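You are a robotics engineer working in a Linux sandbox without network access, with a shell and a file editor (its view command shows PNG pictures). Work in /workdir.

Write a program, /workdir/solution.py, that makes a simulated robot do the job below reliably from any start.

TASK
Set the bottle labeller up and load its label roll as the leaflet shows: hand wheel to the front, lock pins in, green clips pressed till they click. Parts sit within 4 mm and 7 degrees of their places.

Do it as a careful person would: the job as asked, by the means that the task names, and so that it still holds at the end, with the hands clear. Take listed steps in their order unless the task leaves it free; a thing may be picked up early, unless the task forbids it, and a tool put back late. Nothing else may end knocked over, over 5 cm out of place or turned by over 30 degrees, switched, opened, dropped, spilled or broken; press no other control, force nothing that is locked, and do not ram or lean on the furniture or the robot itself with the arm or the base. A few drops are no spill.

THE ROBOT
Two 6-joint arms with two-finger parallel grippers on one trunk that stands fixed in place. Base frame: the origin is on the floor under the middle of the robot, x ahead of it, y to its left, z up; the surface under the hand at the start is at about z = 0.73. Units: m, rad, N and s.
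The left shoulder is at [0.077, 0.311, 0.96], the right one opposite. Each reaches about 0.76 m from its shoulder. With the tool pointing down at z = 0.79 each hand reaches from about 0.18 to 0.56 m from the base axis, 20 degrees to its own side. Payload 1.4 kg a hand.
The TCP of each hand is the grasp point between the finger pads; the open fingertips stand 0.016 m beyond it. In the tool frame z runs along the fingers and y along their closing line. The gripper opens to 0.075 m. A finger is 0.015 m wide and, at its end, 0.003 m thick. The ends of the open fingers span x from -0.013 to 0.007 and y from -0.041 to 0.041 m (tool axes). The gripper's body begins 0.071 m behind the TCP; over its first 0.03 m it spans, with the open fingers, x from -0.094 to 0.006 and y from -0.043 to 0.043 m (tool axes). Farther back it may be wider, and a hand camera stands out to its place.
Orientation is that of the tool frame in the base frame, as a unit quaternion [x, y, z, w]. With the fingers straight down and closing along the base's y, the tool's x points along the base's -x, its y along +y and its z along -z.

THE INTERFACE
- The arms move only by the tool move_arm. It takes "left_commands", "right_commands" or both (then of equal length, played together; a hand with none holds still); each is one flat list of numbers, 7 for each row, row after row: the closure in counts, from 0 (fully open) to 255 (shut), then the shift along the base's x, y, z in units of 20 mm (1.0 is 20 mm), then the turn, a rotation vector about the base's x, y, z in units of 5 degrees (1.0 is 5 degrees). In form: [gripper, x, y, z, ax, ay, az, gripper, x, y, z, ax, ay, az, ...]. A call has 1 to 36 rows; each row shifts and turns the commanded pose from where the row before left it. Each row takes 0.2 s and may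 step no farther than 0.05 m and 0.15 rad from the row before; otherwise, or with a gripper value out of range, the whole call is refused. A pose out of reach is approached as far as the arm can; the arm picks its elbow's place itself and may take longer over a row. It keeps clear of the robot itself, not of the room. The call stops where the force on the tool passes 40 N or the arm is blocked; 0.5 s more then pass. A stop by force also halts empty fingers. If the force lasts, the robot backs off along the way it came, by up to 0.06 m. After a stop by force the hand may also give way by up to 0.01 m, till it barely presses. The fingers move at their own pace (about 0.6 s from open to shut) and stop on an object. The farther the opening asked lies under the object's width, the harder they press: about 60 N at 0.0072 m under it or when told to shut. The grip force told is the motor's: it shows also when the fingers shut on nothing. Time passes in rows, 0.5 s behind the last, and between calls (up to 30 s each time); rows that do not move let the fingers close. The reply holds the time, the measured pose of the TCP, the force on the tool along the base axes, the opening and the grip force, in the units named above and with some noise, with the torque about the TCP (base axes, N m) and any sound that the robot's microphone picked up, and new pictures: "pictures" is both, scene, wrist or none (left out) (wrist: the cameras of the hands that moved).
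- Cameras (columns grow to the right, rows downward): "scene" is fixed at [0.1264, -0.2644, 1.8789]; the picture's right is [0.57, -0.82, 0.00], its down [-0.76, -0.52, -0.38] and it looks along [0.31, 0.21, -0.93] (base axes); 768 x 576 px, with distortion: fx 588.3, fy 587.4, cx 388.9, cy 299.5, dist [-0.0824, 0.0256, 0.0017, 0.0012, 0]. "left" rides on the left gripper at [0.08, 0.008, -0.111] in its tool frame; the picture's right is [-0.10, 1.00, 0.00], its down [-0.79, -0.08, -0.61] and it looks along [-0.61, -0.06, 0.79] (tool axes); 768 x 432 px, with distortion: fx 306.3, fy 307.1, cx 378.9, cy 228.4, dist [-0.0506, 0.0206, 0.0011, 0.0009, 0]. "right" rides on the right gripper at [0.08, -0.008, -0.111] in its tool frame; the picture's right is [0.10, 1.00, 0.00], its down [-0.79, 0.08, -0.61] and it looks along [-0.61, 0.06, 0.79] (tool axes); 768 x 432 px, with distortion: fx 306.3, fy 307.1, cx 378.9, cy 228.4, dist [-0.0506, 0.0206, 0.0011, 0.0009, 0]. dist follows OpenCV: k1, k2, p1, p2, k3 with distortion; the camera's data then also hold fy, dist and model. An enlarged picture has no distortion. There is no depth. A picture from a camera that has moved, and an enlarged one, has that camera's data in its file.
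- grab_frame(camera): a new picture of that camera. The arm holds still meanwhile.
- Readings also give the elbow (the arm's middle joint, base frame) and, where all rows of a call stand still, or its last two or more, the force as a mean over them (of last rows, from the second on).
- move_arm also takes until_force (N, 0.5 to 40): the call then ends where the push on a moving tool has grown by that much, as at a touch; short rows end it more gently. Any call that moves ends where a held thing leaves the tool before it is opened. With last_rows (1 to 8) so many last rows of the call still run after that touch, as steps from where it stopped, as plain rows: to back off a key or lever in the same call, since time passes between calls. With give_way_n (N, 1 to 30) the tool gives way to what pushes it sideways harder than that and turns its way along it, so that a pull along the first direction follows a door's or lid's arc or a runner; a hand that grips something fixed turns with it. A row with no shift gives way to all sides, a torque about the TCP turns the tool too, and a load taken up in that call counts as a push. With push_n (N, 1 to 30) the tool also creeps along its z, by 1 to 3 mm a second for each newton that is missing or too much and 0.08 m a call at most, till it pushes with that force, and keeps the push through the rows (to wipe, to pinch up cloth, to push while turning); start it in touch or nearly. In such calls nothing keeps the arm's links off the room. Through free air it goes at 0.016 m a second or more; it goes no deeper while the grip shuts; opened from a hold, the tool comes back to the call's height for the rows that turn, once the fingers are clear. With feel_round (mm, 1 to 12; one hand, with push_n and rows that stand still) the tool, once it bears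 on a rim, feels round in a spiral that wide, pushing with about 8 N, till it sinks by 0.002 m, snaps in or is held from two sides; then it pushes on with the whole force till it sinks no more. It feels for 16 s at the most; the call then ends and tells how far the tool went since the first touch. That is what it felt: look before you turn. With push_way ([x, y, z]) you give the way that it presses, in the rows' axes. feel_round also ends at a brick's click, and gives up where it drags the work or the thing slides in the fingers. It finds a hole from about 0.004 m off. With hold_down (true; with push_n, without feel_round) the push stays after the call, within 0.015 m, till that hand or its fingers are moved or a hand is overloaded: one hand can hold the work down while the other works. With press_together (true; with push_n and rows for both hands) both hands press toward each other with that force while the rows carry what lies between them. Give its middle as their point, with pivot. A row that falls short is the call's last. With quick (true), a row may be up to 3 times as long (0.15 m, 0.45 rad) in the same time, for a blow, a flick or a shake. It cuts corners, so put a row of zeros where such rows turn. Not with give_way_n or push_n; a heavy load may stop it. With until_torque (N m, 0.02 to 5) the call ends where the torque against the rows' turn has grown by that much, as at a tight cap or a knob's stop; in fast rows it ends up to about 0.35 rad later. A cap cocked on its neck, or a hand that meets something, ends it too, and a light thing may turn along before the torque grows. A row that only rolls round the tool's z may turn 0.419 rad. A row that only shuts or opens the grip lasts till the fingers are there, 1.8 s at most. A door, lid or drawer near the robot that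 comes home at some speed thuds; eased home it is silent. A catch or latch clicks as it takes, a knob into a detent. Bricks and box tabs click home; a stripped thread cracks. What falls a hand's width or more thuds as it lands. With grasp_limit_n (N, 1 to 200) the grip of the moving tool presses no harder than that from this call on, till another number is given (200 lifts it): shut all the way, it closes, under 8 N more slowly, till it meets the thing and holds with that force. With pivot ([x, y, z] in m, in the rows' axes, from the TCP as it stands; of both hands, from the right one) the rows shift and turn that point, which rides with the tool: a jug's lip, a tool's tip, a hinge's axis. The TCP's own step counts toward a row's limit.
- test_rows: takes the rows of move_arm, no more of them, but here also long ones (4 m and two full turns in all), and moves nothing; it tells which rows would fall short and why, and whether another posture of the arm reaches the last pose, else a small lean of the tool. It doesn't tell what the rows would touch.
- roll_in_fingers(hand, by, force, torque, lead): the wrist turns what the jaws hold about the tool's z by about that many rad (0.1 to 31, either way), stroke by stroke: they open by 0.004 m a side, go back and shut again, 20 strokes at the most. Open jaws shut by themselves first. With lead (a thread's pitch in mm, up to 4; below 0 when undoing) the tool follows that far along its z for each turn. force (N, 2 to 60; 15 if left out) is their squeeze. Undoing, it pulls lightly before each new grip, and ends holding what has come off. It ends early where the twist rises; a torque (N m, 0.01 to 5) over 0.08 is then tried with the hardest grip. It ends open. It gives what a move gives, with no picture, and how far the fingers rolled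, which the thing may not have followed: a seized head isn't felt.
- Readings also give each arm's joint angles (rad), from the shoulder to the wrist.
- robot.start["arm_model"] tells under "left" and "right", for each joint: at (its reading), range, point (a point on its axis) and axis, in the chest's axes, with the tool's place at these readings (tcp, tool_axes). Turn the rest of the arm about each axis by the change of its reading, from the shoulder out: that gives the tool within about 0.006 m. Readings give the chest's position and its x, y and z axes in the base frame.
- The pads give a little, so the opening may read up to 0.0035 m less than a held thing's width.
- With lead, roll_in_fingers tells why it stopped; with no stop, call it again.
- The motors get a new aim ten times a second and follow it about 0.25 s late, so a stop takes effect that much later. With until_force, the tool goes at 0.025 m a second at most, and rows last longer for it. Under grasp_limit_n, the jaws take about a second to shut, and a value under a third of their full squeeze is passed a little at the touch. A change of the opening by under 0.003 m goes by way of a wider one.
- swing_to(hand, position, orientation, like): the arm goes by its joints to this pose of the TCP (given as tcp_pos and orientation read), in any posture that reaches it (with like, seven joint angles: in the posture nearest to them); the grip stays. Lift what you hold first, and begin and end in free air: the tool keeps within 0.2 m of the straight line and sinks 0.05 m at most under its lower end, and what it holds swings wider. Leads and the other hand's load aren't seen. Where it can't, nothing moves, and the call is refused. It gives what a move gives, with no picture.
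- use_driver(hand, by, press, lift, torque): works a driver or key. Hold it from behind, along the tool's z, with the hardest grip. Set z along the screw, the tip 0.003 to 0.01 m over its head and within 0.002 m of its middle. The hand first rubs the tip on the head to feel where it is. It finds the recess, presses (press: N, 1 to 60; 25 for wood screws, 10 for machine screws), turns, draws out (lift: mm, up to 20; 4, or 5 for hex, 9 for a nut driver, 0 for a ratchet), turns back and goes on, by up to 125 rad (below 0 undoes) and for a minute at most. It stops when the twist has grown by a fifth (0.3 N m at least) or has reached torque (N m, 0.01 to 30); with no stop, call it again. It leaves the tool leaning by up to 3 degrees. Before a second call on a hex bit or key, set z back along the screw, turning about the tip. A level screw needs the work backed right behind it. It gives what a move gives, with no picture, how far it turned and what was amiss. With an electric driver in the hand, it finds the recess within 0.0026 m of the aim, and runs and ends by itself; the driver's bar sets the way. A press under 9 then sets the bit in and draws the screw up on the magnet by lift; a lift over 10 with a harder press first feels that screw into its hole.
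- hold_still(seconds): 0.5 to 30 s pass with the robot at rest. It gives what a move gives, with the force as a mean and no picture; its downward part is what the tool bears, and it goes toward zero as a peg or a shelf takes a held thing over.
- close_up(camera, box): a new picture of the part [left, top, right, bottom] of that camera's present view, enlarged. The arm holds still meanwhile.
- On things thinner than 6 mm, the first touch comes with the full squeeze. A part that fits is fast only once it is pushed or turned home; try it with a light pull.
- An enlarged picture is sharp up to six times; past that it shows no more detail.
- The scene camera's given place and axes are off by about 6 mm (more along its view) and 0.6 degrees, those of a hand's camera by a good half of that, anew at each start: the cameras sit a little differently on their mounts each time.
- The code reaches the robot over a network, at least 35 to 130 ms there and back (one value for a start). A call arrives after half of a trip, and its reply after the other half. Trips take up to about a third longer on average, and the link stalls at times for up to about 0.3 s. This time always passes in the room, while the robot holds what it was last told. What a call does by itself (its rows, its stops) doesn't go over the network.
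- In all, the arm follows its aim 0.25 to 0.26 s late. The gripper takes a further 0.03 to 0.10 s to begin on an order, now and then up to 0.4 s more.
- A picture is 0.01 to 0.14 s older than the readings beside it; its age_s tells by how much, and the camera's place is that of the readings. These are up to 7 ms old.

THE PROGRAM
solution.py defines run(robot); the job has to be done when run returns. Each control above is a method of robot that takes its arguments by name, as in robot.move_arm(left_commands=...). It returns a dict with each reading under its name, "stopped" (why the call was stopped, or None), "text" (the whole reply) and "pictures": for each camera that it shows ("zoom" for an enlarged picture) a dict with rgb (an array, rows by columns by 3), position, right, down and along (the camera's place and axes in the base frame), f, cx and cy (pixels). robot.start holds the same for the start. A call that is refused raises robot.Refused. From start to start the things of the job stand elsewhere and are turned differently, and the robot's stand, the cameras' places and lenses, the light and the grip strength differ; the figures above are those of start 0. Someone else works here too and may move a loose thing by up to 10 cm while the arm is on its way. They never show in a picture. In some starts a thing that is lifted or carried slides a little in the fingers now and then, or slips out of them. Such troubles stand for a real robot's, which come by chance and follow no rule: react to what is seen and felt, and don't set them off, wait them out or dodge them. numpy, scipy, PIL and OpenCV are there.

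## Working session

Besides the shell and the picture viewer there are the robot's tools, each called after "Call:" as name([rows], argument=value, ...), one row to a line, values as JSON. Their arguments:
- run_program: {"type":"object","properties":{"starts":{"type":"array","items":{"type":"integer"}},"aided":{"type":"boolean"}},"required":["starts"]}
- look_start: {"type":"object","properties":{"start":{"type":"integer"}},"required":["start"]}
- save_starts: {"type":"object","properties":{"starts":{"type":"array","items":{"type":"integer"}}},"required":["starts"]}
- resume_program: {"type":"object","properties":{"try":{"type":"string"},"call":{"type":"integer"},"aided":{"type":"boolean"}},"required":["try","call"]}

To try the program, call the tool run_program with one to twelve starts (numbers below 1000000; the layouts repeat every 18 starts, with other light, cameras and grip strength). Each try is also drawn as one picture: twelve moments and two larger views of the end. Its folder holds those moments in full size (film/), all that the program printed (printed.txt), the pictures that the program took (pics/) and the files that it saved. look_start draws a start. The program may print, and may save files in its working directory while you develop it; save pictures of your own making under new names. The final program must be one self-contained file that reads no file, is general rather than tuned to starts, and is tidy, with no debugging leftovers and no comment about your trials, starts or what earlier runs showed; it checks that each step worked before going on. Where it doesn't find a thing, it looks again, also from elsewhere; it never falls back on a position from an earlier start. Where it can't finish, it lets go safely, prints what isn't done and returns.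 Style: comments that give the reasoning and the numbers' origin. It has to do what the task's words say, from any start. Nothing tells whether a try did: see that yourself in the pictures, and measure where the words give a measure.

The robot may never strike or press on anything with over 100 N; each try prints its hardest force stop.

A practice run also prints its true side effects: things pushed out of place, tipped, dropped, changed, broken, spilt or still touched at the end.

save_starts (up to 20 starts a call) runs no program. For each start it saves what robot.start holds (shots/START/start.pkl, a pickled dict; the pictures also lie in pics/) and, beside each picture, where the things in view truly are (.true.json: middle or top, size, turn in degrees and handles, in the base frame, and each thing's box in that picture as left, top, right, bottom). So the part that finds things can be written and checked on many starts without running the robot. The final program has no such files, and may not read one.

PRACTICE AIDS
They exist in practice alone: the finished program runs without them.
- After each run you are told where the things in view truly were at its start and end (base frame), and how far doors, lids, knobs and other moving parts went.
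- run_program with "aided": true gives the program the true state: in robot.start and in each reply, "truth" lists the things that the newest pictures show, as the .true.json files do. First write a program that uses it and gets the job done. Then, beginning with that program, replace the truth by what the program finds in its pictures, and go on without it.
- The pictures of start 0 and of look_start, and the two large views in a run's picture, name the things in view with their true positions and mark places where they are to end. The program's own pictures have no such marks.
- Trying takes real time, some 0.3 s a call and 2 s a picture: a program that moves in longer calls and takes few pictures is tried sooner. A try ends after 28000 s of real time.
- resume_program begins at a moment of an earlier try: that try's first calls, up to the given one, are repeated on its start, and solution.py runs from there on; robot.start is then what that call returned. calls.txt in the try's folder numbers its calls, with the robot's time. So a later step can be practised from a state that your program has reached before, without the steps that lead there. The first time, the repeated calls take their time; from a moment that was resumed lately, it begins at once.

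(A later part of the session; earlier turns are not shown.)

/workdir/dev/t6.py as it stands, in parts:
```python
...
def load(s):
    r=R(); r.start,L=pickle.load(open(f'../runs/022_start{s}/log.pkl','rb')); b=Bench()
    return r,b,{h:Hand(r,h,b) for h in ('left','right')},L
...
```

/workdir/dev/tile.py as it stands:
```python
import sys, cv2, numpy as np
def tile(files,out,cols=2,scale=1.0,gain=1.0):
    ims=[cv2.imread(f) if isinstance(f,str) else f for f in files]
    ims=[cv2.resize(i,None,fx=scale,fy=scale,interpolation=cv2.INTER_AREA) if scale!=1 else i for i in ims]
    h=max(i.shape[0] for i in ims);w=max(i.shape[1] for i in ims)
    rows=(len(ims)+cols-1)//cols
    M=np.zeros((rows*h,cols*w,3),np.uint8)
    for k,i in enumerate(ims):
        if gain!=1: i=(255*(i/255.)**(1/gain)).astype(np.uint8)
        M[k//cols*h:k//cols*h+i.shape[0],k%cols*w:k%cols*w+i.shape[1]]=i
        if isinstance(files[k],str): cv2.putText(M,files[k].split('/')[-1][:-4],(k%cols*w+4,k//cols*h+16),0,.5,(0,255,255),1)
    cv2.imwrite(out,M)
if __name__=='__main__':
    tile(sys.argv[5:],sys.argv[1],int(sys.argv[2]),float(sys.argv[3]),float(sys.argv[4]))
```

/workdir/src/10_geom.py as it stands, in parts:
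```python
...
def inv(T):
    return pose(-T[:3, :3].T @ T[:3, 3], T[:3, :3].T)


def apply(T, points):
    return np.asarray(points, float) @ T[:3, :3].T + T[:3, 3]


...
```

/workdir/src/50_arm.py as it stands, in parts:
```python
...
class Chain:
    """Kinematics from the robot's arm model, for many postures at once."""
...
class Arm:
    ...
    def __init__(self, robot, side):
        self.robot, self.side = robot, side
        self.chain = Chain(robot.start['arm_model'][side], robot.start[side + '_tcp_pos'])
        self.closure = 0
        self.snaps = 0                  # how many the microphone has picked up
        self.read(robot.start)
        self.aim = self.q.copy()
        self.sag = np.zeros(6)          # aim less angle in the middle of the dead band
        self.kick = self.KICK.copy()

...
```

```bash
cd /workdir; cat src/70_plan.py src/80_work.py
```

```text
# ---------------------------------------------------------------------------------------------
# Choosing a grip that suits both where a part lies and where it goes
# ---------------------------------------------------------------------------------------------

HOVER = 28 * MM         # above a grip, the fingertips are clear of what they are to take
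LOOKOUT = 70 * MM       # from here a part and its surroundings are in view


class Seat:
    """Where a part goes, and how it gets there. A stage of the way is how far the part is short of its
    goal (mm), how far behind it (mm), and how far its front is tipped up (degrees)."""

    def __init__(self, name, kind, goal, way, clear, mouth, lean=28, stroke=None, sweep=0, slack=2, final=True):
        self.name, self.kind, self.goal, self.way = name, kind, goal, way
        self.clear = (clear, *mouth[1:])        # from here on, nothing can touch
        self.mouth = mouth                      # here the fit gets tight
        self.lean = lean                        # degrees that the hand had best lean forward
        self.stroke = stroke                    # at this depth it is drawn to so far behind its goal
        self.sweep = sweep                      # mm that it is slid back and forth if it doesn't go in
        self.slack = slack                      # mm that it may be short of its goal when let go
        self.final = final                      # it is in the labeller

    def at(self, short, behind=0, tip=0):
        return shifted(self.goal @ pose(behind * MM * EX, rot(tip * DEG * EY)), -short * MM * self.way)

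    def holds(self, thing):
        """Is the part within 3.5 mm and 6 degrees of its place? The inner disc may wait for the roll."""
        offset = difference(thing.T, upright(self.kind, self.goal, thing.T))
        if self.kind is DISC:
            offset[:3] -= np.clip(offset[:3] @ self.way, -self.slack * MM, 0) * self.way
        return bool(np.linalg.norm(offset[:3]) < 3.5 * MM and np.linalg.norm(offset[3:]) < 6 * DEG)


def alikes(kind, T):
    """The poses in which a part looks the same as in this one."""
    turns = [np.eye(3)] if kind.axis is None else [rot(kind.axis * a * DEG) for a in range(0, 360, 12)]
    if kind.axis is not None and abs(T[2, :3] @ kind.axis) < 0.9:
        spoke = EZ if kind.axis is EX else EX
        up = unit(T[2, :3] - (T[2, :3] @ kind.axis) * kind.axis)
        turns = [rot(kind.axis * np.arctan2(np.cross(spoke, up) @ kind.axis, spoke @ up)) @ R for R in turns]
    if kind.reversible:
        turns += [R @ rot(EZ * np.pi) for R in turns]
    return np.array([T @ pose(rotation=R) for R in turns])


def strain(hand, tools, gap, away, without):
    """The cost of being at these poses of the fingers and of backing away from them; infinite if it can't be."""
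    cost = np.zeros(len(tools))
    for share in (0, 1, 0.4, 0.12, 0.25) if np.any(away) else (0,):
        open_ = np.flatnonzero(np.isfinite(cost))
        if len(open_):
            poses = tools[open_]
            poses[:, :3, 3] += share * np.broadcast_to(away, (len(tools), 3))[open_]
            ideal, _ = hand.chain.inverse(poses)
            error = hand.drift.at(np.median(ideal, axis=0))[0]
            q, room = hand.chain.inverse([moved(T @ inv(hand.fingers), -error) for T in poses], ideal)
            elbow = np.minimum(q[:, 2], ideal[:, 2] + 0.15)
            cost[open_] += np.where(room < 0.1, np.inf, 8 * np.maximum(0.3 - room, 0)
                                    + 15 * np.maximum(Chain.EASY - elbow, 0) ** 2)
            open_, poses = open_[room >= 0.1], poses[room >= 0.1]
        if len(open_):
            spare = hand.bench.spare(poses, gap, without) / MM
            cost[open_] += np.where(spare < -2.5, np.inf, 0.05 * np.maximum(3 - spare, 0) ** 2)
    return cost


def grips(kind):
    """Poses of the fingers in a part's frame, each with its lean from the part's z and a cost."""
    rows = []
    for facing in (0, np.pi) if kind is ORANGE_ROLLER else (0,):
        for rank, hold in enumerate(kind.holds):
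            for lean in range(0, 71, 5):
                R = rot(EZ * facing) @ rot(-EY * lean * DEG) @ DOWN
                rows.append((pose(hold - R @ PAD, R), lean, 0.4 * rank))
    return [np.array(column) for column in zip(*rows)]


def plan(hand, thing, seat, T=None, limit=np.inf):
    """The best grip for taking the thing, from where it is or from T, and bringing it into the seat:
    its cost, the thing's pose as the hand is to take it, and the fingers' pose in that."""
    kind = thing.kind
    (holds, leans, cost), poses = grips(kind), alikes(kind, thing.T if T is None else T)
    tools = poses[:, None] @ holds
    # Best is a level closing line; a hand that leans more than 55 degrees comes too low with its camera.
    cost = cost + ((leans - seat.lean) / 15) ** 2 + (tools[..., 2, 1] / 0.3) ** 2
    cost[(np.abs(tools[..., 2, 1]) > 0.65) | (tools[..., 2, 2] > -0.57)] = np.inf
    seating, best = np.full(len(holds), np.nan), (np.inf, None, None)
    gap, back = kind.width + 4 * MM, -(seat.clear[0] - seat.mouth[0] + 10) * MM * seat.way
    while cost.min() < min(best[0], limit):         # the most promising ones first
        pose_at, hold_at = np.unravel_index(np.argsort(cost, axis=None)[:16], cost.shape)
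        new = np.unique(hold_at[np.isnan(seating[hold_at])])
        if len(new):
            seating[new] = (0.5 * strain(hand, seat.at(3) @ holds[new], gap, 0, [thing])
                            + strain(hand, seat.at(*seat.mouth) @ holds[new], gap, back, [thing]))
            cost[:, new] += seating[new]
            continue
        taking = tools[pose_at, hold_at]
        total = cost[pose_at, hold_at] + strain(hand, taking, kind.width + 2 * kind.clearance, LOOKOUT * retreat(taking), [thing])
        cost[pose_at, hold_at], k = np.inf, total.argmin()
        if total[k] < best[0]:
            best = total[k], poses[pose_at[k]], holds[hold_at[k]]
    return best


def resting_place(kind, T):
    """A seat that is only a place to lay a part down."""
    return Seat('place for the ' + kind.name, kind, T, -EZ, kind.lift / MM + 12, (kind.lift / MM - 6, 0, 0), 15,
                slack=9, final=False)


def seats(base):
    """The leaflet's steps 2 to 9, in its order."""
    def seat(name, kind, place, way, *stages, **options):
        return Seat(name, kind, base @ pose(np.array(place) * MM), base[:3, :3] @ way, *stages, **options)

    def in_notch(notch, above):
        return 0, SOCKET_Y + notch[0], PLATE_TOP - notch[2] + above

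    def on_shaft(name, kind, y, x, **options):
        depth = x + kind.shape.half[0] / MM - SHAFT_END
        return seat(name, kind, (x, y, SHAFT_Z), EX, depth + 10, (depth - 2, 0, 0), **options)

    # The peel plate has 1 mm of play between the side plates, and a clip has 0.5 mm on one. So they go in
    # tipped and too far back, and are drawn forward until they drop. The side plates rock by 4 mm,
    # which a stroke has to outdo. The fingers meet the wall before the inner disc does: the roll pushes it on.
    left, right = SHAFTS
    sides = (('rear', SOCKET_X), ('front', -SOCKET_X))
    return [
        *(seat(side + ' side plate', PLATE, (x, SOCKET_Y, DECK + 27.5), -EZ, 22, (13.3, 0, 0), sweep=6)
          for side, x in sides),
        seat('black roller', BLACK_ROLLER, in_notch(BLACK_NOTCH, AXLE), -EZ, 36, (18.5, 0.3, -1.5), sweep=10),
        seat('orange roller', ORANGE_ROLLER, in_notch(ORANGE_NOTCH, AXLE), -EZ, 42, (18.5, 0.3, -1.5), sweep=10),
        seat('peel plate', PEEL, in_notch(PEEL_NOTCH, -PEEL_EAR), -EZ, 42, (27, 4, -5), 25, stroke=(6, -7), sweep=9),
        *(seat(side + ' clip', CLIP, (x, SOCKET_Y + KEY_NOTCH[0], PLATE_TOP + 1.5), -EZ, 17,
               (6, 3 * np.sign(x), 6 * np.sign(x)), stroke=(6, -5 * np.sign(x)), sweep=5, slack=2.5)
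          for side, x in sides),
        on_shaft('inner disc', DISC, left, WALL - 4, lean=40, slack=12),
        on_shaft('label roll', ROLL, left, WALL - 28),
        on_shaft('spool', SPOOL, right, WALL - 28),
        on_shaft('outer disc', DISC, left, WALL - 52),
        *(seat(side + ' lock pin', PIN, (PIN_X, y, SHAFT_Z + SHAFT_RADIUS + 4.3), -EZ, 35, (24.5, 0, 0), sweep=7, slack=12)
          for side, y in (('left', left), ('right', right)))]
# ---------------------------------------------------------------------------------------------
# Taking a part and fitting it
# ---------------------------------------------------------------------------------------------

def tolerance(tool, point, shift_mm, turn_deg, axes):
    """The pose errors at the tool that keep a point, which rides with it, within these bounds."""
    carry = np.eye(6)
    carry[:3, 3:] = skew(point - tool[:3, 3])
    return carry @ spread(shift_mm, turn_deg, axes) @ carry.T


def sight(hand, thing, doubt, neighbours=False):
    """Look at a lying part and correct its pose. What is no longer there is struck off and looked for."""
    bench = hand.bench
    view = hand.view(box_of(thing.shape, thing.T))
    hand.find_fingers(view)
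    if hand.bearings(view, bench.landmarks()):
        bench.follow_boards(view)
    else:
        doubt = doubt + hand.drift.at(hand.q)[1]
    there = bench.inspect(view, thing, doubt)
    snap(view, [thing], bench)
    if not there:
        bench.things.remove(thing)
    for other in list(bench.things) if neighbours else ():
        if other is not thing and not other.fitted and np.linalg.norm(other.T[:3, 3] - thing.T[:3, 3]) < 0.12:
            if bench.inspect(view, other, spread(3, 2), least=0.5, seen=0.7) is False:
                bench.things.remove(other)
                hand.find_parts(view, [other.kind])
    if not there:
        hand.find_parts(view, [thing.kind])
        raise Mishap('the %s is not where it was' % thing.kind.name)


def take(hand, thing, seat):
    """Pick the part up with a grip that suits the seat."""
    kind = thing.kind

    def choose():
        cost, T, grip = plan(hand, thing, seat)
        if not np.isfinite(cost):
            raise Mishap('the %s lies so that it can\'t be taken for its place' % kind.name)
        note('plan', cost, np.arctan2(grip[0, 2], -grip[2, 2]) / DEG)
        thing.T = T
        return grip

    def over(height):
        tool = thing.T @ grip @ inv(hand.fingers)
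        return shifted(tool, height * retreat(tool))

    def close_in(height, bounds):
        hand.glide(over(height))
        done = hand.settle(hand.posture(over(height), hand.q)[0],
                           tolerance(over(height), apply(over(height), PAD), bounds, 1, thing.T[:3, :3]))
        note('close in', done, difference(hand.tool(), over(height)) / np.repeat([MM, DEG], 3))

    grip = choose()
    hand.closure = 255 * max(1 - (kind.width + 2 * kind.clearance) / hand.SPAN, 0)
    hand.travel(hand.posture(over(LOOKOUT))[0])
    sight(hand, thing, spread(6, 4), neighbours=True)
    grip = choose()
    for _ in range(2):
        hand.travel(hand.posture(over(HOVER))[0])
        sight(hand, thing, spread(2.5, 2))
        if np.linalg.norm(difference(hand.tool(), over(HOVER)) * Chain.LEVER) < 0.02:
            break
    close_in(HOVER, (3, 1.2, 6))
    close_in(0, (1.8, 1.2, 1.2))
    hold = inv(hand.tool()) @ thing.T
    hand.open_to(0, 4)
    note('gap', hand.gap / MM, hand.reply[hand.side + '_gripper_force'])
    if not -4 * MM < hand.gap - kind.width < 2 * MM:
        hand.open_to(kind.width + 2 * kind.clearance)
        raise Mishap('the fingers missed the %s' % kind.name)
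    # The pads square the part up and centre it; along them it stays as it was.
    slip = difference(inv(hand.fingers) @ hold @ grip, np.eye(4)) * (1, 0, 1, 0, 1, 0)
    hand.held, hand.hold, hand.grip = thing, hand.fingers @ twist(slip, np.zeros(3)) @ inv(grip), grip
    hand.unladen, hand.taken_at = hand.sag.copy(), hand.tool()
    hand.glide(shifted(hand.tool(), kind.lift * EZ))
    hand.back_off(35 * MM)
    view = hand.view(box_of(thing.shape, hand.tool() @ hand.hold))
    hand.find_held(view, spread(2, (3, 1.5, 3)))
    snap(view, [thing.at(view.camera @ inv(hand.mount) @ hand.hold)], hand.bench)


def put_back(hand):
    """Lay a part down where it was taken. If it can't be guided there by sight, let it go just above."""
    thing = hand.held
    try:
        Fitting(hand, resting_place(thing.kind, thing.T)).run()
    except Mishap:
        if hand.held:
            hand.travel(hand.posture(shifted(hand.taken_at, (thing.kind.lift + 20 * MM) * EZ))[0])
            hand.glide(shifted(hand.taken_at, 6 * MM * EZ))
            hand.let_go()


class Fitting:
    """The moves that bring a held part into its seat."""

    def __init__(self, hand, seat):
        self.hand, self.seat, self.thing = hand, seat, hand.held
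        self.axes = seat.goal[:3, :3]
        self.downward = abs(seat.way[2]) > 0.9
        self.snaps = hand.snaps

    def posture(self, stage, seed):
        """The posture that holds the part at this stage."""
        hand, T = self.hand, self.seat.at(*stage)
        T = upright(self.thing.kind, T, T @ hand.grip @ inv(hand.fingers) @ hand.hold)
        return hand.posture(T @ inv(hand.hold), seed)[0]

    def nose(self):
        """The middle of the part's leading end."""
        return apply(self.hand.tool() @ self.hand.hold, self.thing.shape.half * (self.axes.T @ self.seat.way))

    def offset(self):
        """From the goal to the part, in the goal's axes."""
        T = self.hand.tool() @ self.hand.hold
        return np.kron(np.eye(2), self.axes.T) @ difference(T, upright(self.thing.kind, self.seat.goal, T))

    def short(self):
        return -self.offset()[:3] @ self.axes.T @ self.seat.way / MM

    def report(self, what):
        note(what, self.offset() / np.repeat([MM, DEG], 3))

    def look(self, doubt):
        """At the held part, and at what it is to go to."""
        hand, thing, bench = self.hand, self.thing, self.hand.bench
        view = hand.view(np.vstack([box_of(thing.shape, T) for T in (hand.tool() @ hand.hold, self.seat.at(*self.seat.mouth))]))
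        hand.find_held(view, doubt)
        hand.bearings(view, bench.labeller() if self.seat.final else bench.landmarks())
        snap(view, [thing.at(view.camera @ inv(hand.mount) @ hand.hold)], hand.bench)
        check(hand, hand.tool() @ hand.hold, thing.kind)

    def line_up(self):
        """Come to rest just before the mouth. If the way is down, then on the arc along which the shoulder
        alone swings the part in."""
        hand, seat = self.hand, self.seat
        for turn in range(4):
            self.look(spread(2.5, 3) if turn == 0 else spread(0.7, 0.7))
            if self.downward:
                swing = np.eye(6)[1] / -hand.J[2, 1]
                bounds = tolerance(hand.tool(), self.nose(), (0.7, 0.8, 0.8), (1, 1.5, 0.45), self.axes)
                bounds += np.outer(hand.J @ swing, hand.J @ swing) * (2 * MM) ** 2
                target = self.posture(seat.mouth, hand.q) - 5 * MM * swing
            else:
                bounds = tolerance(hand.tool(), self.nose(), (2.5, 1.2, 1.2), (3, 1.2, 1), self.axes)
                target = self.posture((seat.mouth[0] + 5, 0, 0), hand.q)
            miss = hand.J @ (target - hand.q)
            self.report('line up')
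            if miss @ np.linalg.solve(bounds, miss) < (2 if seat.final else 12):
                break
            hand.settle(target, bounds)

    def engage(self):
        """Only the shoulder moves, in small steps, so that the other joints stay as they were set."""
        hand = self.hand
        aim = hand.q + hand.sag
        aim[1] += hand.BAND[1]
        for _ in range(10):
            if self.short() < self.seat.mouth[0] - 2.5 or (aim - hand.q - hand.sag)[1] > hand.BAND[1] + 0.025:
                break
            aim[1] += 0.007
            hand.play([aim])
        self.report('engaged')

    def shove(self, stage, force, rows=4, drag=np.zeros(3)):
        hand = self.hand
        end = self.posture(stage, hand.q)
        rows = max(int(np.linalg.norm(hand.J[:3] @ (end - hand.q)) / (3 * MM)), rows)
        hand.shove(np.linspace(hand.q, end, rows), force * self.seat.way + drag, self.nose())
        self.report('shoved %.0f %.0f %.0f %.1f' % (*stage, force))

    def advance(self, stage):
        """Go on in short shoves, so that the force stays low if the part is blocked. Did it get there?"""
        stuck, step = 0, 8
        for _ in range(12):
            before = self.short()
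            if before < stage[0] + 1 or stuck == 2:
                break
            self.shove((max(before - step, stage[0]), *stage[1:]), 1.5 + 1.5 * stuck)
            stuck = stuck + 1 if before - self.short() < 2 else 0
            step = 8 if stuck or self.downward else 25
        return self.short() < stage[0] + self.seat.slack

    def slide(self, behind, tip):
        """Sideways under a light push, so that the part drops in where it can. Friction holds the soft wrist
        back by 5 mm for each newton, so what is missing is made up for by more drag."""
        level, drag = self.short(), np.zeros(3)
        side = np.sign(behind * MM - self.offset()[0])
        for _ in range(3):
            self.shove((max(level - 2, 0), behind, tip), 0.5, 8, drag)
            miss = (np.array([behind, 0, 0]) - self.offset()[:3] / MM) * (1, 1, 0)
            if side * miss[0] < 2 or self.short() < level - 2.5:
                break
            drag += self.axes @ miss / 5

    def push(self):
        seat = self.seat
        _, behind, tip = seat.mouth
        if seat.stroke:
            self.advance((seat.stroke[0], behind, tip))
            self.slide(seat.stroke[1], tip)
        for side in (-1, 1, 0):
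            if self.advance((0, 0, 0)) or not seat.sweep * side:
                break
            self.slide(seat.sweep * side, 0)
        if seat.final and self.short() < seat.slack + 1.5:
            # The links give by 2 mm before the readings show it, so push on a little.
            self.shove((max(self.short() - 3, -2), 0, 0), 4 if seat.kind is CLIP else 2)
        self.hand.relax()

    def seated(self):
        self.look(spread(1.5, 3))
        self.report('seen')
        aside = np.linalg.norm(np.cross(self.offset()[:3] / MM, self.axes.T @ self.seat.way))
        return aside < (10 if not self.seat.final else 6.5 if self.seat.kind is CLIP else 4.5) and self.short() < self.seat.slack + 1.5

    def withdraw(self):
        self.hand.glide(shifted(self.hand.tool(), min(self.short() - self.seat.clear[0], 0) * MM * self.seat.way))

    def attempt(self):
        """Bring the part in, or else back out again."""
        hand, seated = self.hand, False
        hand.glide(hand.tool(self.posture(self.seat.clear, hand.q)))
        try:
            self.line_up()
            if self.downward:
                self.engage()
            self.push()
            seated = self.seated()
        finally:
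            if hand.held and not seated:
                self.withdraw()
        return seated

    def run(self):
        hand, seat, thing = self.hand, self.seat, self.thing
        hand.travel(self.posture((seat.clear[0] + 15, *seat.clear[1:]), None))
        self.look(spread(3.5, 3))
        if not any(self.attempt() for _ in range(5)):
            raise Mishap('the %s does not go in' % thing.kind.name)
        hand.let_go()
        thing.T, thing.fitted = seat.goal, seat.final
        sight(hand, thing, spread(3, 3))
        note('FINAL', seat.name, difference(thing.T, upright(thing.kind, seat.goal, thing.T)) / np.repeat([MM, DEG], 3))
        if seat.final:
            thing.fitted = seat.holds(thing) and (seat.kind is not CLIP or self.click())
            if not thing.fitted:
                raise Mishap('the %s did not stay in its place' % thing.kind.name)
            thing.T = seat.goal

    def click(self):
        """The fingers that hold a clip meet the plate before it snaps, so it is pressed afterwards."""
        for _ in range(3):
            if self.hand.snaps == self.snaps:
                press(self.hand, self.thing)
        # Until it has snapped it stands a millimetre proud.
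        return self.seat.holds(self.thing) and (self.hand.snaps > self.snaps or (self.thing.T - self.seat.goal)[2, 3] < 0.5 * MM)


def press(hand, thing):
    """Press a part home from above with the shut fingertips, till it snaps."""
    axes, snaps = hand.bench.base.T[:3, :3], hand.snaps
    R = axes @ rot(-EY * 25 * DEG) @ DOWN
    tip = apply(hand.fingers, (6 * MM, 0, 16 * MM))
    top = apply(thing.T, (0, 0, thing.shape.middle[2] + thing.shape.half[2]))

    def over(height):
        return pose(top + height * EZ - R @ tip, R)

    hand.closure = 255
    hand.glide(over(22 * MM))
    hand.bearings(hand.view(box_of(thing.shape, thing.T)), hand.bench.labeller())
    hand.glide(over(5 * MM))
    hand.settle(hand.posture(over(5 * MM), hand.q)[0], tolerance(over(0), top, (1.2, 3, 2), 3, axes))
    for force in (1.5, 4, 8, 14):
        hand.shove(np.linspace(hand.q, hand.posture(over(-1 * MM), hand.q)[0], 4), -force * EZ, top, shake=0)
        note('press', force, hand.reply[hand.side + '_force'], (apply(hand.tool(), tip) - top) / MM)
        if hand.snaps > snaps:
            break
    hand.play(np.linspace(hand.aim, hand.q + hand.sag, 4))
    hand.glide(over(30 * MM))
    sight(hand, thing, spread(2.5, 3))
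    note('PRESSED', hand.snaps > snaps, thing.T[:3, 3] / MM)
```

```bash
cd /workdir; cat src/90_job.py dev/aid.py dev/full.py dev/lib.py dev/t9.py dev/e6.py dev/show.sh dev/t1.py dev/ed.py
```

```text
# ---------------------------------------------------------------------------------------------
# The job
# ---------------------------------------------------------------------------------------------

class Job:
    # Places to look at the table from: x, y toward the hand's own side, and the lean in degrees. The
    # first is also where a hand waits. The later ones see behind what hides things from the first two.
    LOOKOUTS = (0.27, 0.4, 19), (0.27, 0.14, 19), (0.3, 0.28, 3), (0.42, 0.42, 12), (0.4, 0.16, 15), (0.3, 0.58, 15)
    TRIES = 8       # for each step

    def __init__(self, robot):
        self.bench = Bench()
        self.hands = [Hand(robot, side, self.bench) for side in ('right', 'left')]
        self.busy = None        # the hand that is not at its waiting place

    def go(self, hand, lookout):
        x, y, lean = lookout
        hand.travel(hand.posture(pose((x, y if hand.side == 'left' else -y, TABLE + 0.23), rot(-EY * lean * DEG) @ DOWN))[0])

    def use(self, hand):
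        """Only one hand works at a time."""
        if self.busy not in (None, hand):
            self.go(self.busy, self.LOOKOUTS[0])
        self.busy = hand

    def views(self, hands):
        """From one lookout after the other."""
        for lookouts in (self.LOOKOUTS[:2], self.LOOKOUTS[2:]):
            for hand in hands:
                self.use(hand)
                hand.closure = 0
                for lookout in lookouts:
                    self.go(hand, lookout)
                    yield hand, hand.view()

    def find_labeller(self):
        """Each hand's camera is off by some degrees. The labeller stands level on the table, at the place
        for which those errors are the likeliest."""
        shape, sightings = base_shape(), []
        rests = [pose(rotation=rot(EZ * yaw * DEG)) for yaw in range(-24, 25, 6)]
        for hand, view in self.views(self.hands):
            seen = view.locate(shape, rests, grid((0.35, 0.7), (-0.3, 0.3), 0.012), spread((12, 12, 20), 4), blur=7)
            if seen is not None:
                sightings.append((hand, hand.q, hand.T, inv(seen) @ hand.T))
            if len(sightings) >= 4:
                break
        if len(sightings) < 2:
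            raise Mishap('the labeller was not found')

        def base(place):
            return pose((*place[:2], TABLE), rot(EZ * place[2]))

        def errors(place):
            return np.concatenate([np.linalg.solve(np.linalg.cholesky(hand.drift.at(q)[1]), difference(base(place) @ tool, read))
                                   for hand, q, read, tool in sightings])

        self.bench.base = Body(shape, base(least_squares(errors, (0.5, 0, 0)).x))
        note('BASE', self.bench.base.T[:3, 3] / MM, rotvec(self.bench.base.T[:3, :3]) / DEG)
        for hand, q, read, tool in sightings:
            hand.drift.add(q, difference(self.bench.base.T @ tool, read), spread(1.5, 0.3))

    def search(self, kinds):
        """Look round until the boards and all parts of these kinds are found."""
        bench = self.bench
        for hand, view in self.views(sorted(self.hands, key=lambda hand: hand is not self.busy)):
            if hand.bearings(view, bench.landmarks()):
                bench.find_boards(view)
                hand.find_parts(view, kinds)
            if len(bench.boards) == len(BOARDS) and not set(kinds) & set(bench.missing()):
                break

    def loose(self, kind):
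        return [thing for thing in self.bench.things if thing.kind is kind and not thing.fitted]

    def choose(self, seat, things, T=None):
        """The hand and the part for which the step is the easiest, and its cost."""
        best = np.inf, None, None
        for hand in sorted(self.hands, key=lambda hand: abs(hand.chain.point[0, 1] - seat.goal[1, 3])):
            for thing in things:
                # The hand looks and reaches in from the front, so the part in front goes first.
                extra = 20 * (thing.T[0, 3] - min(other.T[0, 3] for other in things)) + 0.5 * (hand is not self.busy)
                cost = plan(hand, thing, seat, T, best[0] - extra)[0] + extra
                best = min(best, (cost, hand, thing), key=lambda way: way[0])
        return best

    def detour(self, seat, things):
        """A place in front of the labeller where a part can be laid down turned, to be taken anew."""
        bench, best = self.bench, (np.inf, None, None, None)
        for thing in things:
            for y in (-0.1, 0.1, 0):
                spot = bench.floor([apply(bench.base.T, (-0.15, y, 0))])[0]
                for T in (shifted(rest, spot) for rest in thing.kind.rests()[::2]):
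                    if best[0] > 3 and bench.room(box_of(thing.shape, T) * (1, 1, 0) + (TABLE + 0.02) * EZ, [thing]).min() > 0.01:
                        later, place = self.choose(seat, [thing], T)[0], resting_place(thing.kind, T)
                        if later < best[0]:
                            cost, hand, _ = self.choose(place, [thing])
                            best = min(best, (cost + later, hand, thing, place), key=lambda way: way[0])
        return best

    def route(self, seat):
        """Which hand takes which part where. A part for which no grip suits its seat makes a detour."""
        things = self.loose(seat.kind)
        way = *self.choose(seat, things), seat
        if way[0] > 12:
            way = min(way, self.detour(seat, things), key=lambda way: way[0] + 6 * (way[3] is not seat))
        note('route', seat.name, way[0], way[1] and way[1].side, way[3] and way[3].name)
        if not np.isfinite(way[0]):
            for thing in things:        # it may have been seen wrongly, so it is looked for again
                self.bench.things.remove(thing)
            raise Mishap('the %s lies so that no hand can take it' % seat.kind.name)
        return way[1:]

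    def recover(self):
        """Get clear of whatever the hand is at, and lay back what it holds."""
        hand = self.busy
        if hand.T[2, 3] < TABLE + 0.15:
            hand.back_off(30 * MM)
        if hand.held:
            put_back(hand)

    def attempt(self, name, step):
        """Try a step until it says that it is done, and set things right after each mishap."""
        troubled = False
        for _ in range(self.TRIES):
            try:
                if troubled:
                    self.recover()
                troubled = False
                if step():
                    return True
            except Mishap as mishap:
                print('%s: %s' % (name, mishap))
                note('MISHAP', name, mishap)
                checkpoint('m_' + name, self)
                troubled = True
        return False

    def survey(self):
        for hand in self.hands:
            self.busy = hand
            self.go(hand, self.LOOKOUTS[0])
        self.find_labeller()
        self.search(KINDS)
        return True

    def fill(self, seat):
        if not self.loose(seat.kind):
            self.search([seat.kind])
        if not self.loose(seat.kind):
            raise Mishap('the %s was not found' % seat.kind.name)
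        hand, thing, place = self.route(seat)
        self.use(hand)
        take(hand, thing, place)
        checkpoint('t_' + seat.name, self)
        Fitting(hand, place).run()
        return place is seat

    def leave(self):
        if self.busy.held:
            self.recover()
        self.go(self.busy, self.LOOKOUTS[0])
        return True

    def run(self):
        if self.attempt('looking round', self.survey):
            checkpoint('survey', self)
            self.assemble(0)
        else:
            print('Nothing is done.')
        self.attempt('leaving', self.leave)

    def assemble(self, first):
        steps = seats(self.bench.base.T)
        for k, seat in enumerate(steps[first:], first):
            if not self.attempt(seat.name, lambda: self.fill(seat)):
                print('Not done: %s.' % ', '.join(step.name for step in steps[k:]))
                break
            checkpoint('p_' + seat.name, self)


def run(robot):
    Job(robot).run()

# ===== dev aids =====
import pickle,sys,os,time,json,re
np.set_printoptions(precision=1,suppress=True,linewidth=220)
LOG=[]
def note(*a):
    if not LOG: LOG.append(open('log.txt','w'))
    print(*[f'{x:.2f}' if isinstance(x,(float,np.floating)) else x for x in a],flush=True,file=LOG[0])
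NAMES={'side plate':PLATE,'white peel plate':PEEL,'black roller':BLACK_ROLLER,'orange drive roller':ORANGE_ROLLER,'yellow guide disc':DISC,'label roll':ROLL,'blue take-up spool':SPOOL,'red lock pin':PIN,'green axle clip':CLIP}
def true_bench(s):
    L=json.load(open('/workdir/dev/truth.json'))[str(s%18)]; b=Bench()
    for n,T in L:
        T=np.array(T)
        if n=='labeller base': b.base=Body(base_shape(),T)
        elif 'board' in n: b.boards.append(Body(roller_board_shape() if n=='roller board' else reel_board_shape(),T))
        else: b.things.append(Thing(NAMES[n],T))
    return b
SNAP=[0]
def snap(view,bodies,bench,tag=''):
    p=view.pictures[-1]; img=(255*(p.rgb[:,:,::-1]/255.)**(1/1.3)).astype(np.uint8)
    v=View(view.pictures,view.camera,view.riders[:1])
    for B,O,col,vv in ((bench.landmarks(),[t for t in bench.things if not any(t.shape is b.shape and np.linalg.norm(t.T[:3,3]-b.T[:3,3])<.015 for b in bodies)]+bodies,(255,128,0),v),(bodies,bench.landmarks(),(0,255,255),v),([view.riders[0].at(view.camera@view.riders[0].T)],bodies,(255,0,255),View(view.pictures,view.camera)))[:3 if view.riders else 2]:
        try: m=vv._marks(p,B,np.eye(4),O,5,3000)
        except Exception: continue
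        for u in m.pixel: cv2.circle(img,tuple(np.round(u*16).astype(int)),11,col,-1,cv2.LINE_AA,4)
    SNAP[0]+=1; cv2.imwrite(f's{SNAP[0]:03d}.jpg',img,[1,92]); note('  snap',SNAP[0])
    pickle.dump(([dict(rgb=q.rgb,focal=q.focal,centre=q.centre,dist=q.dist) for q in view.pictures],view.camera,[(b.T,) for b in bodies],[r.T for r in view.riders],[(t.kind.name,t.T,t.fitted) for t in bench.things],bench.base.T,view.riders[0].shape.half[1] if view.riders else None,[k.name for k in KINDS if bodies and k.shape is bodies[0].shape]),open(f's{SNAP[0]:03d}.pkl','wb')) if KEEP else None
KEEP=False
class Counted:
    def __init__(s,r,n=0): s.r=r; s.n=n; s.start=r.start; s.Refused=r.Refused; s.t=0
    def __getattr__(s,k):
        f=getattr(s.r,k)
        def g(**a):
            s.n+=1; r=f(**a); s.t=r.get('t',s.t)
            if r.get('truth'): s.truth=r['truth']
            if r.get('stopped'): note('STOPPED',r['stopped'])
            if r.get('heard'): note('HEARD',repr(r['heard']))
            return r
        return g
def check(hand,T,kind):
    L=[np.array(t['centre']) for t in getattr(hand.robot,'truth',[]) if NAMES.get(t['name']) is kind]
    c=apply(T,kind.shape.middle*(kind is not PIN))
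    if L: note('   truth-est',(min(L,key=lambda p:np.linalg.norm(p-c))-c)*1e3,'elbow %.2f'%hand.q[2])
def start_no(): return int(os.getcwd().split('start')[-1].split('_')[0])
class Pk(pickle.Pickler):
    def persistent_id(s,o):
        if isinstance(o,Counted): return ('robot',0)
        if isinstance(o,Kind): return ('kind',KINDS.index(o))
        if isinstance(o,Shape):
            L=[k.shape for k in KINDS]+[b[0] for b in BOARDS]
            return ('shape',[i for i,x in enumerate(L) if x is o][0]) if any(x is o for x in L) else ('base',0)
        if isinstance(o,type) and o.__name__ in ('Job','Hand','Bench','Body','Thing','Chain','Drift'): return ('class',o.__name__)
        if isinstance(o,dict) and 'text' in o: return ('reply',0)
def checkpoint(name,job):
    robot=job.hands[0].robot; name=name.replace(' ','_'); note('== checkpoint',name,'call',robot.n,'t',robot.t,'cpu %.0f'%time.process_time(),time.strftime('%H:%M:%S'))
    Pk(open(f'cp_{robot.n}.pkl','wb')).dump(job)
def restore(run,n,robot):
    robot=Counted(robot,n)
    class U(pickle.Unpickler):
        def persistent_load(s,p):
            k,i=p
            return {'robot':lambda:robot,'kind':lambda:KINDS[i],'shape':lambda:([k.shape for k in KINDS]+[b[0] for b in BOARDS])[i],'base':base_shape,'class':lambda:globals()[i],'reply':lambda:robot.start}[k]()
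    return U(open(f'/workdir/runs/{run}/cp_{n}.pkl','rb')).load()
def guarded(f):
    def g(robot):
        try: f(robot)
        except Exception:
            import traceback; note(traceback.format_exc()); print('CRASH')
    return g
def is_true(thing):
    if 'start' not in os.getcwd(): return ''
    d=min(np.linalg.norm(t.T[:3,3]-thing.T[:3,3]) for t in true_bench(start_no()).things if t.kind is thing.kind)
    return 'TRUE' if d<.03 else 'FALSE? %.0f'%(d*1e3)
def profiled(f):
    def g(robot):
        import cProfile
        p=cProfile.Profile(time.process_time); p.enable()
        try: f(robot)
        finally: p.disable(); p.dump_stats('prof.out')
    return g
@guarded
@profiled
def run(robot):
    Job(Counted(robot)).run()
import glob,os,pickle,json,sys
_G=globals()
for f in sorted(glob.glob('/workdir/src/[0-9]*.py')):
    exec(compile(open(f).read(),f,'exec'),_G)
np.set_printoptions(precision=2,suppress=True,linewidth=200)
from tile import tile
def draw(view,bodies,others=(),k=0,scale=1,img=None,col=(0,255,255),gain=1.3):
    p=view.pictures[k]
    if img is None:
        img=(255*(p.rgb[:,:,::-1]/255.)**(1/gain)).astype(np.uint8)
        img=cv2.resize(img,None,fx=scale,fy=scale,interpolation=cv2.INTER_CUBIC)
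    m=view._marks(p,bodies,np.eye(4),others,3,3000)
    for u in m.pixel:
        cv2.circle(img,tuple(np.round(((u+.5)*scale-.5)*16).astype(int)),10,col,-1,cv2.LINE_AA,4)
    return img
def loadpic(path):
    d=json.load(open(path[:-4]+'.json')); d['rgb']=cv2.imread(path)[:,:,::-1]; return Picture(d)
exec(open('/workdir/dev/aid.py').read())
QUIET=[True]
def note(*a):
    if not QUIET[0]: print(*[f'{x:.2f}' if isinstance(x,(float,np.floating)) else x for x in a])
def snap(*a,**k): pass
from lib import *
import re,collections
rows=[]
for s in (14,1):
    side,pt,ax,at,out=pickle.load(open(f'../runs/027_start{s}/log.pkl','rb')); sg=1 if side=='left' else -1
    print(side,collections.Counter(re.sub(r'[-\d.]+','',t)[:110] for q,T,t in out).most_common(6))
    for q,T,t in out:
        rows.append((q*np.array([sg,1,1,1,sg,sg]),T,sg,'body' in t,'short' in t))
print(pt,ax)
import matplotlib; matplotlib.use('Agg'); import matplotlib.pyplot as plt
q=np.array([r[0] for r in rows]); bad=np.array([r[3] for r in rows]); sh=np.array([r[4] for r in rows])
W=np.array([apply(r[1],(0,0,-.19))*(1,r[2],1) for r in rows])
f,a=plt.subplots(2,3,figsize=(15,8)); c=np.where(bad,'r',np.where(sh,'y','g'))
for A,(u,v,n) in zip(a.flat,[(q[:,2],q[:,3],'q2 q3'),(q[:,2],q[:,0],'q2 q0'),(q[:,2],q[:,1],'q2 q1'),(W[:,0],W[:,1],'Wx Wy'),(W[:,0],W[:,2],'Wx Wz'),(q[:,3],q[:,4],'q3 q4')]): A.scatter(u,v,c=c,s=8); A.set_title(n)
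plt.tight_layout(); plt.savefig('/tmp/a.png',dpi=90)
@guarded
def run(robot):
    j=Job(Counted(robot)); R=j.hands[0].robot; s=start_no()
    for h in j.hands: j.go(h,j.LOOKOUTS[0])
    h=j.hands[s%2]; sg=1 if h.side=='left' else -1
    h.travel(h.posture(pose((.4,.2*sg,.9),rot(-EY*10*DEG)@DOWN))[0])
    rng=np.random.default_rng(s); out=[]
    while len(out)<500:
        p=np.array([rng.uniform(.24,.46),sg*rng.uniform(-.2,.55),rng.choice([rng.uniform(.74,.8),rng.uniform(.8,1.)])])
        T=pose(p,rot(EZ*rng.uniform(-130,130)*DEG)@rot(-EY*rng.uniform(-10,58)*DEG)@rot(EX*rng.normal()*8*DEG)@DOWN)
        q,room=h.chain.inverse(T)
        if room<.05 or (q[2]<2.1 and sg*p[1]>.1 and rng.random()<.8): continue
        P=h.chain.forward(np.linspace(h.aim,q,7))[0]
        rows=[[0,*difference(b,a)/np.repeat([20*MM,5*DEG],3)] for a,b in zip(P,P[1:])]
        try: r=R.test_rows(**{h.side+'_commands':np.ravel(rows).tolist()})
        except robot.Refused as e: note(e); continue
        out.append((q,T,r['text']))
    pickle.dump((h.side,h.chain.point,h.chain.axis,h.chain.at,out),open('log.pkl','wb'))
#!/bin/bash
# show.sh run [grep-out-pattern|]
grep -v -E "^(held|bearings|  snap|fingers|   truth|close in|sight|$2\$)" /workdir/runs/$1/log.txt | sed -e 's/  */ /g; s/\[ /[/g'
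from lib import *
class R: pass
for s in map(int,sys.argv[1:]):
    r=R(); r.start=pickle.load(open(f'../shots/{s}/start.pkl','rb')); j=Job(r); tb=true_bench(s); b=j.bench; b.base,b.boards,b.things=tb.base,tb.boards,tb.things
    out=[]; t=time.time()
    for k,seat in enumerate(seats(b.base.T)):
        t0=time.time(); h,th,pl=j.route(seat)
        if pl is not seat:
            out.append('[shift %s %s %.0f %.0fs]'%(h.side,pl.goal[:3,3],np.degrees(rotvec(pl.goal[:3,:3])[2]),time.time()-t0)); th.T=pl.goal; h,th,pl=j.route(seat)
        j.busy=h
        c,T,G=plan(h,th,seat)
        out.append('%s:%s'%(h.side[0]+seat.name.split()[-1][:2],'%.1f/%d'%(c,round(np.degrees(np.arctan2(G[0,2],-G[2,2]))))))
        th.T=seat.goal; th.fitted=True
    print(s,' '.join(out),'%.0fs'%(time.time()-t),flush=True)
def sub(f,a,b):
    f='/workdir/'+f; s=open(f).read(); assert s.count(a)==1,(f,a,s.count(a)); open(f,'w').write(s.replace(a,b))
def between(f,a,b,new):
    """replace from marker a (inclusive) up to marker b (exclusive; None = end)"""
    f='/workdir/'+f; s=open(f).read(); assert s.count(a)==1,(f,a,s.count(a)); i=s.index(a); j=len(s) if b is None else s.index(b,i+len(a)); open(f,'w').write(s[:i]+new+s[j:])
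```

```bash
cd /workdir/dev; cat > t9.py <<'E'
from lib import *
import re,collections
rows=[]
for s in (14,1):
    side,pt,ax,at,out=pickle.load(open(f'../runs/027_start{s}/log.pkl','rb')); sg=1 if side=='left' else -1
    print(side,collections.Counter(re.sub(r'[-\d.]+','',t)[:150] for q,T,t in out).most_common(6))
    for q,T,t in out:
        rows.append((q,T,sg,'body' in t,'short' in t))
    print(pt,ax,at)
q=np.array([r[0] for r in rows]); bad=np.array([r[3] for r in rows]); sh=np.array([r[4] for r in rows]); sg=np.array([r[2] for r in rows])
W=np.array([apply(r[1],(0,0,-.19))*(1,r[2],1) for r in rows])
P=np.array([r[1][:3,3]*(1,r[2],1) for r in rows])
B=np.array([apply(r[1],(-.094,0,-.09))*(1,r[2],1) for r in rows])
C=np.array([apply(r[1],(.09,0,-.11))*(1,r[2],1) for r in rows])
img=np.full((900,1500,3),255,np.uint8)
for k,(u,v,n) in enumerate([(q[:,2],q[:,3],'q2 q3'),(q[:,2],q[:,0]*sg,'q2 q0'),(q[:,2],q[:,1],'q2 q1'),(W[:,0],W[:,1],'Wx Wy'),(W[:,0],W[:,2],'Wx Wz'),(P[:,0],P[:,1],'Px Py')]):
    ox,oy=500*(k%3),450*(k//3)
    for a,b,c,d in sorted(zip(u,v,bad,sh),key=lambda r:r[2]):
        cv2.circle(img,(int(ox+30+440*(a-u.min())/np.ptp(u)),int(oy+430-390*(b-v.min())/np.ptp(v))),3,(0,0,255) if c else (0,200,255) if d else (0,150,0),-1)
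    cv2.putText(img,'%s x %.2f..%.2f y %.2f..%.2f'%(n,u.min(),u.max(),v.min(),v.max()),(ox+20,oy+22),0,.55,(0,0,0))
cv2.imwrite('/tmp/a.png',img)
E
python3 t9.py
```

```text
right [('every row is in reach', 461), ("right hand would fall short: row  (row : the arm would meet the robot's body; short by  m and  rad; no clear posture reaches the last pose from here; ", 24), ("right hand would fall short: row ,  (row : the arm would meet the robot's body; short by  m and  rad; no clear posture reaches the last pose from here", 13), ("right hand would fall short: row ,  (row : the arm would meet the robot's body; short by  m and  rad; another posture of the arm reaches the last pose", 1), ("right hand would fall short: row , ,  (row : the arm would meet the robot's body; short by  m and  rad; no clear posture reaches the last pose from he", 1)]
[[ 0.1 -0.3  0.9]
 [ 0.1 -0.3  1. ]
 [ 0.1 -0.3  1.2]
 [ 0.3 -0.5  1.2]
 [ 0.3 -0.5  1.2]
 [ 0.3 -0.5  1.1]] [[ 0.   0.   1. ]
 [ 0.5  0.8  0. ]
 [ 0.5  0.8  0. ]
 [ 0.5  0.8  0. ]
 [-0.8  0.5  0. ]
 [-0.   0.  -1. ]] [-0.6  0.1  1.6  1.4  1.6 -0.6]
left [('every row is in reach', 466), ("left hand would fall short: row  (row : the arm would meet the robot's body; short by  m and  rad; no clear posture reaches the last pose from here; i", 24), ("left hand would fall short: row ,  (row : the arm would meet the robot's body; short by  m and  rad; no clear posture reaches the last pose from here;", 5), ("left hand would fall short: row ,  (row : the arm would meet the robot's body; short by  m and  rad; another posture of the arm reaches the last pose)", 2), ("left hand would fall short: row ,  (row : the arm would meet the robot's body; short by  m and  rad; no clear posture reaches the last pose from here)", 2), ("left hand would fall short: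 row  (row : the arm would meet the robot's body; short by  m and  rad; another posture of the arm reaches the last pose)", 1)]
[[0.1 0.3 0.9]
 [0.1 0.3 1. ]
 [0.1 0.3 1.2]
 [0.4 0.1 1.2]
 [0.4 0.1 1.2]
 [0.4 0.1 1.1]] [[ 0.   0.  -1. ]
 [ 0.5  0.9  0. ]
 [ 0.5  0.9  0. ]
 [ 0.5  0.9  0. ]
 [ 0.9 -0.5  0. ]
 [-0.   0.   1. ]] [0.5 0.3 1.5 1.4 1.6 0.5]
```

View /tmp/a.png

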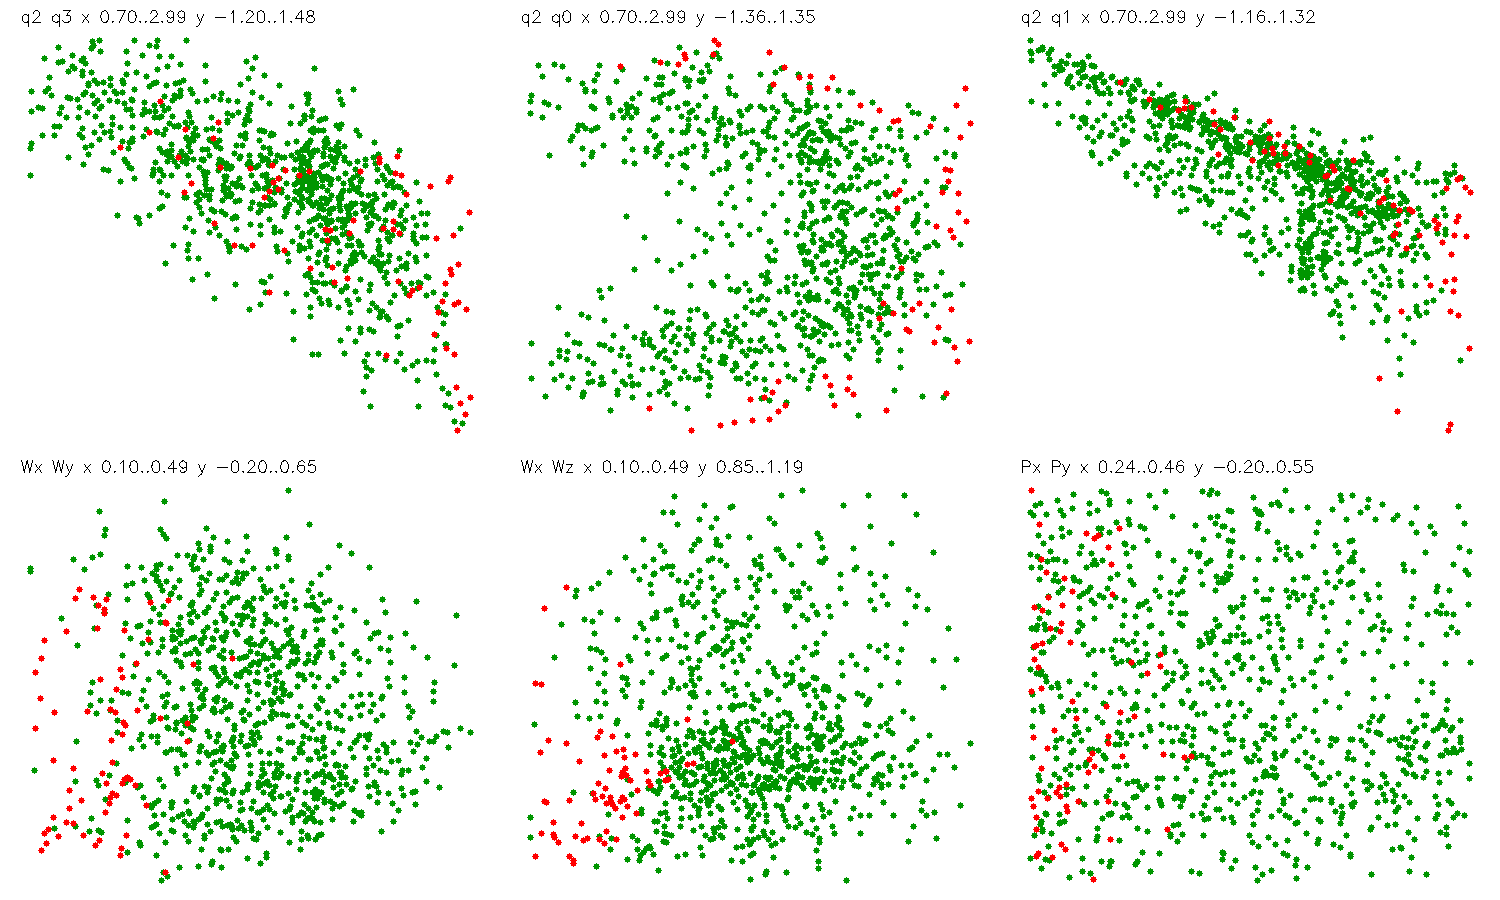

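```bash
cd /workdir/dev; cat > t10.py <<'E'
from lib import *
rows=[]
class R: pass
for s in (14,1):
    side,pt,ax,at,out=pickle.load(open(f'../runs/027_start{s}/log.pkl','rb')); sg=1 if side=='left' else -1
    for q,T,t in out: rows.append((q,T,sg,'body' in t))
    st=pickle.load(open(f'../shots/{s}/start.pkl','rb')); ch=Chain(st['arm_model'][side],st[side+'_tcp_pos'])
    np.set_printoptions(precision=3)
    print(apply(inv(ch.tool),ch.point), ch.point[:3])
q=np.array([r[0] for r in rows]); bad=np.array([r[3] for r in rows]); sg=np.array([r[2] for r in rows]); T=np.array([r[1] for r in rows])
best=[]
for px in np.arange(-.1,.11,.02):
  for pz in np.arange(-.34,0,.02):
    W=(T@np.array([px,0,pz,1]))[:,:3]
    for kz in (0,.1,.2,.3,.5):
        v=W[:,0]+kz*(W[:,2]-.95)
        o=np.argsort(v); err=np.cumsum(~bad[o])+ (bad.sum()-np.cumsum(bad[o])); k=err.argmin()
        best.append((err[k],px,pz,kz,v[o][k],v[bad].max(),(v[~bad]<v[bad].max()).sum()))
for b in sorted(best)[:8]: print(np.array(b))
print()
for b in sorted(best,key=lambda b:b[-1])[:8]: print(np.array(b))
W=(T@np.array([0,0,-.24,1]))[:,:3]*np.c_[np.ones(len(T)),sg,np.ones(len(T))]
img=np.full((900,1500,3),255,np.uint8)
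for k,(u,v,n) in enumerate([(W[:,0],W[:,1],'Wx Wy'),(W[:,0],W[:,2],'Wx Wz')]):
    ox,oy=750*k,0
    for a,b,c in sorted(zip(u,v,bad),key=lambda r:r[2]):
        if a<.3: cv2.circle(img,(int(ox+30+690*(a-.05)/.25),int(oy+870-820*(b-v.min())/np.ptp(v))),4,(0,0,255) if c else (0,150,0),-1)
    cv2.putText(img,'%s x .05...30 y %.2f..%.2f'%(n,v.min(),v.max()),(ox+20,oy+22),0,.55,(0,0,0))
cv2.imwrite('/tmp/a.png',img)
E
python3 t10.py
```

```text
[[ 0.205  0.157  0.087]
 [ 0.189  0.146  0.046]
 [ 0.17   0.132 -0.217]
 [-0.044 -0.    -0.24 ]
 [-0.078 -0.021 -0.166]
 [-0.044 -0.    -0.131]] [[ 0.06  -0.3    0.919]
 [ 0.077 -0.311  0.96 ]
 [ 0.101 -0.326  1.222]]
[[ 0.257  0.175  0.066]
 [ 0.239  0.164  0.026]
 [ 0.174  0.127 -0.227]
 [-0.044  0.    -0.24 ]
 [-0.078 -0.02  -0.166]
 [-0.044  0.    -0.131]] [[0.06  0.3   0.919]
 [0.077 0.289 0.96 ]
 [0.138 0.253 1.214]]
[ 31.      0.04   -0.1     0.5     0.151   0.248 375.   ]
[ 33.      0.04   -0.12    0.3     0.166   0.273 427.   ]
[ 33.      0.06   -0.12    0.3     0.153   0.283 534.   ]
[ 33.      0.06   -0.1     0.5     0.133   0.257 475.   ]
[ 33.      0.08   -0.1     0.5     0.119   0.271 594.   ]
[ 34.      0.04   -0.1     0.3     0.166   0.263 383.   ]
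[ 34.      0.04   -0.08    0.3     0.168   0.254 342.   ]
[ 34.      0.1    -0.1     0.5     0.096   0.285 687.   ]

[40.    -0.02  -0.1    0.2    0.215  0.242 79.   ]
[39.    -0.02  -0.1    0.3    0.207  0.238 80.   ]
[45.    -0.02  -0.1    0.1    0.217  0.248 84.   ]
[42.    -0.04  -0.12   0.3    0.214  0.252 96.   ]
[41.    -0.02  -0.12   0.3    0.208  0.24  97.   ]
[39.    -0.04  -0.14   0.3    0.219  0.253 99.   ]
[ 41.     -0.02   -0.12    0.2     0.207   0.245 101.   ]
[ 48.     -0.02   -0.12    0.1     0.211   0.25  108.   ]
```

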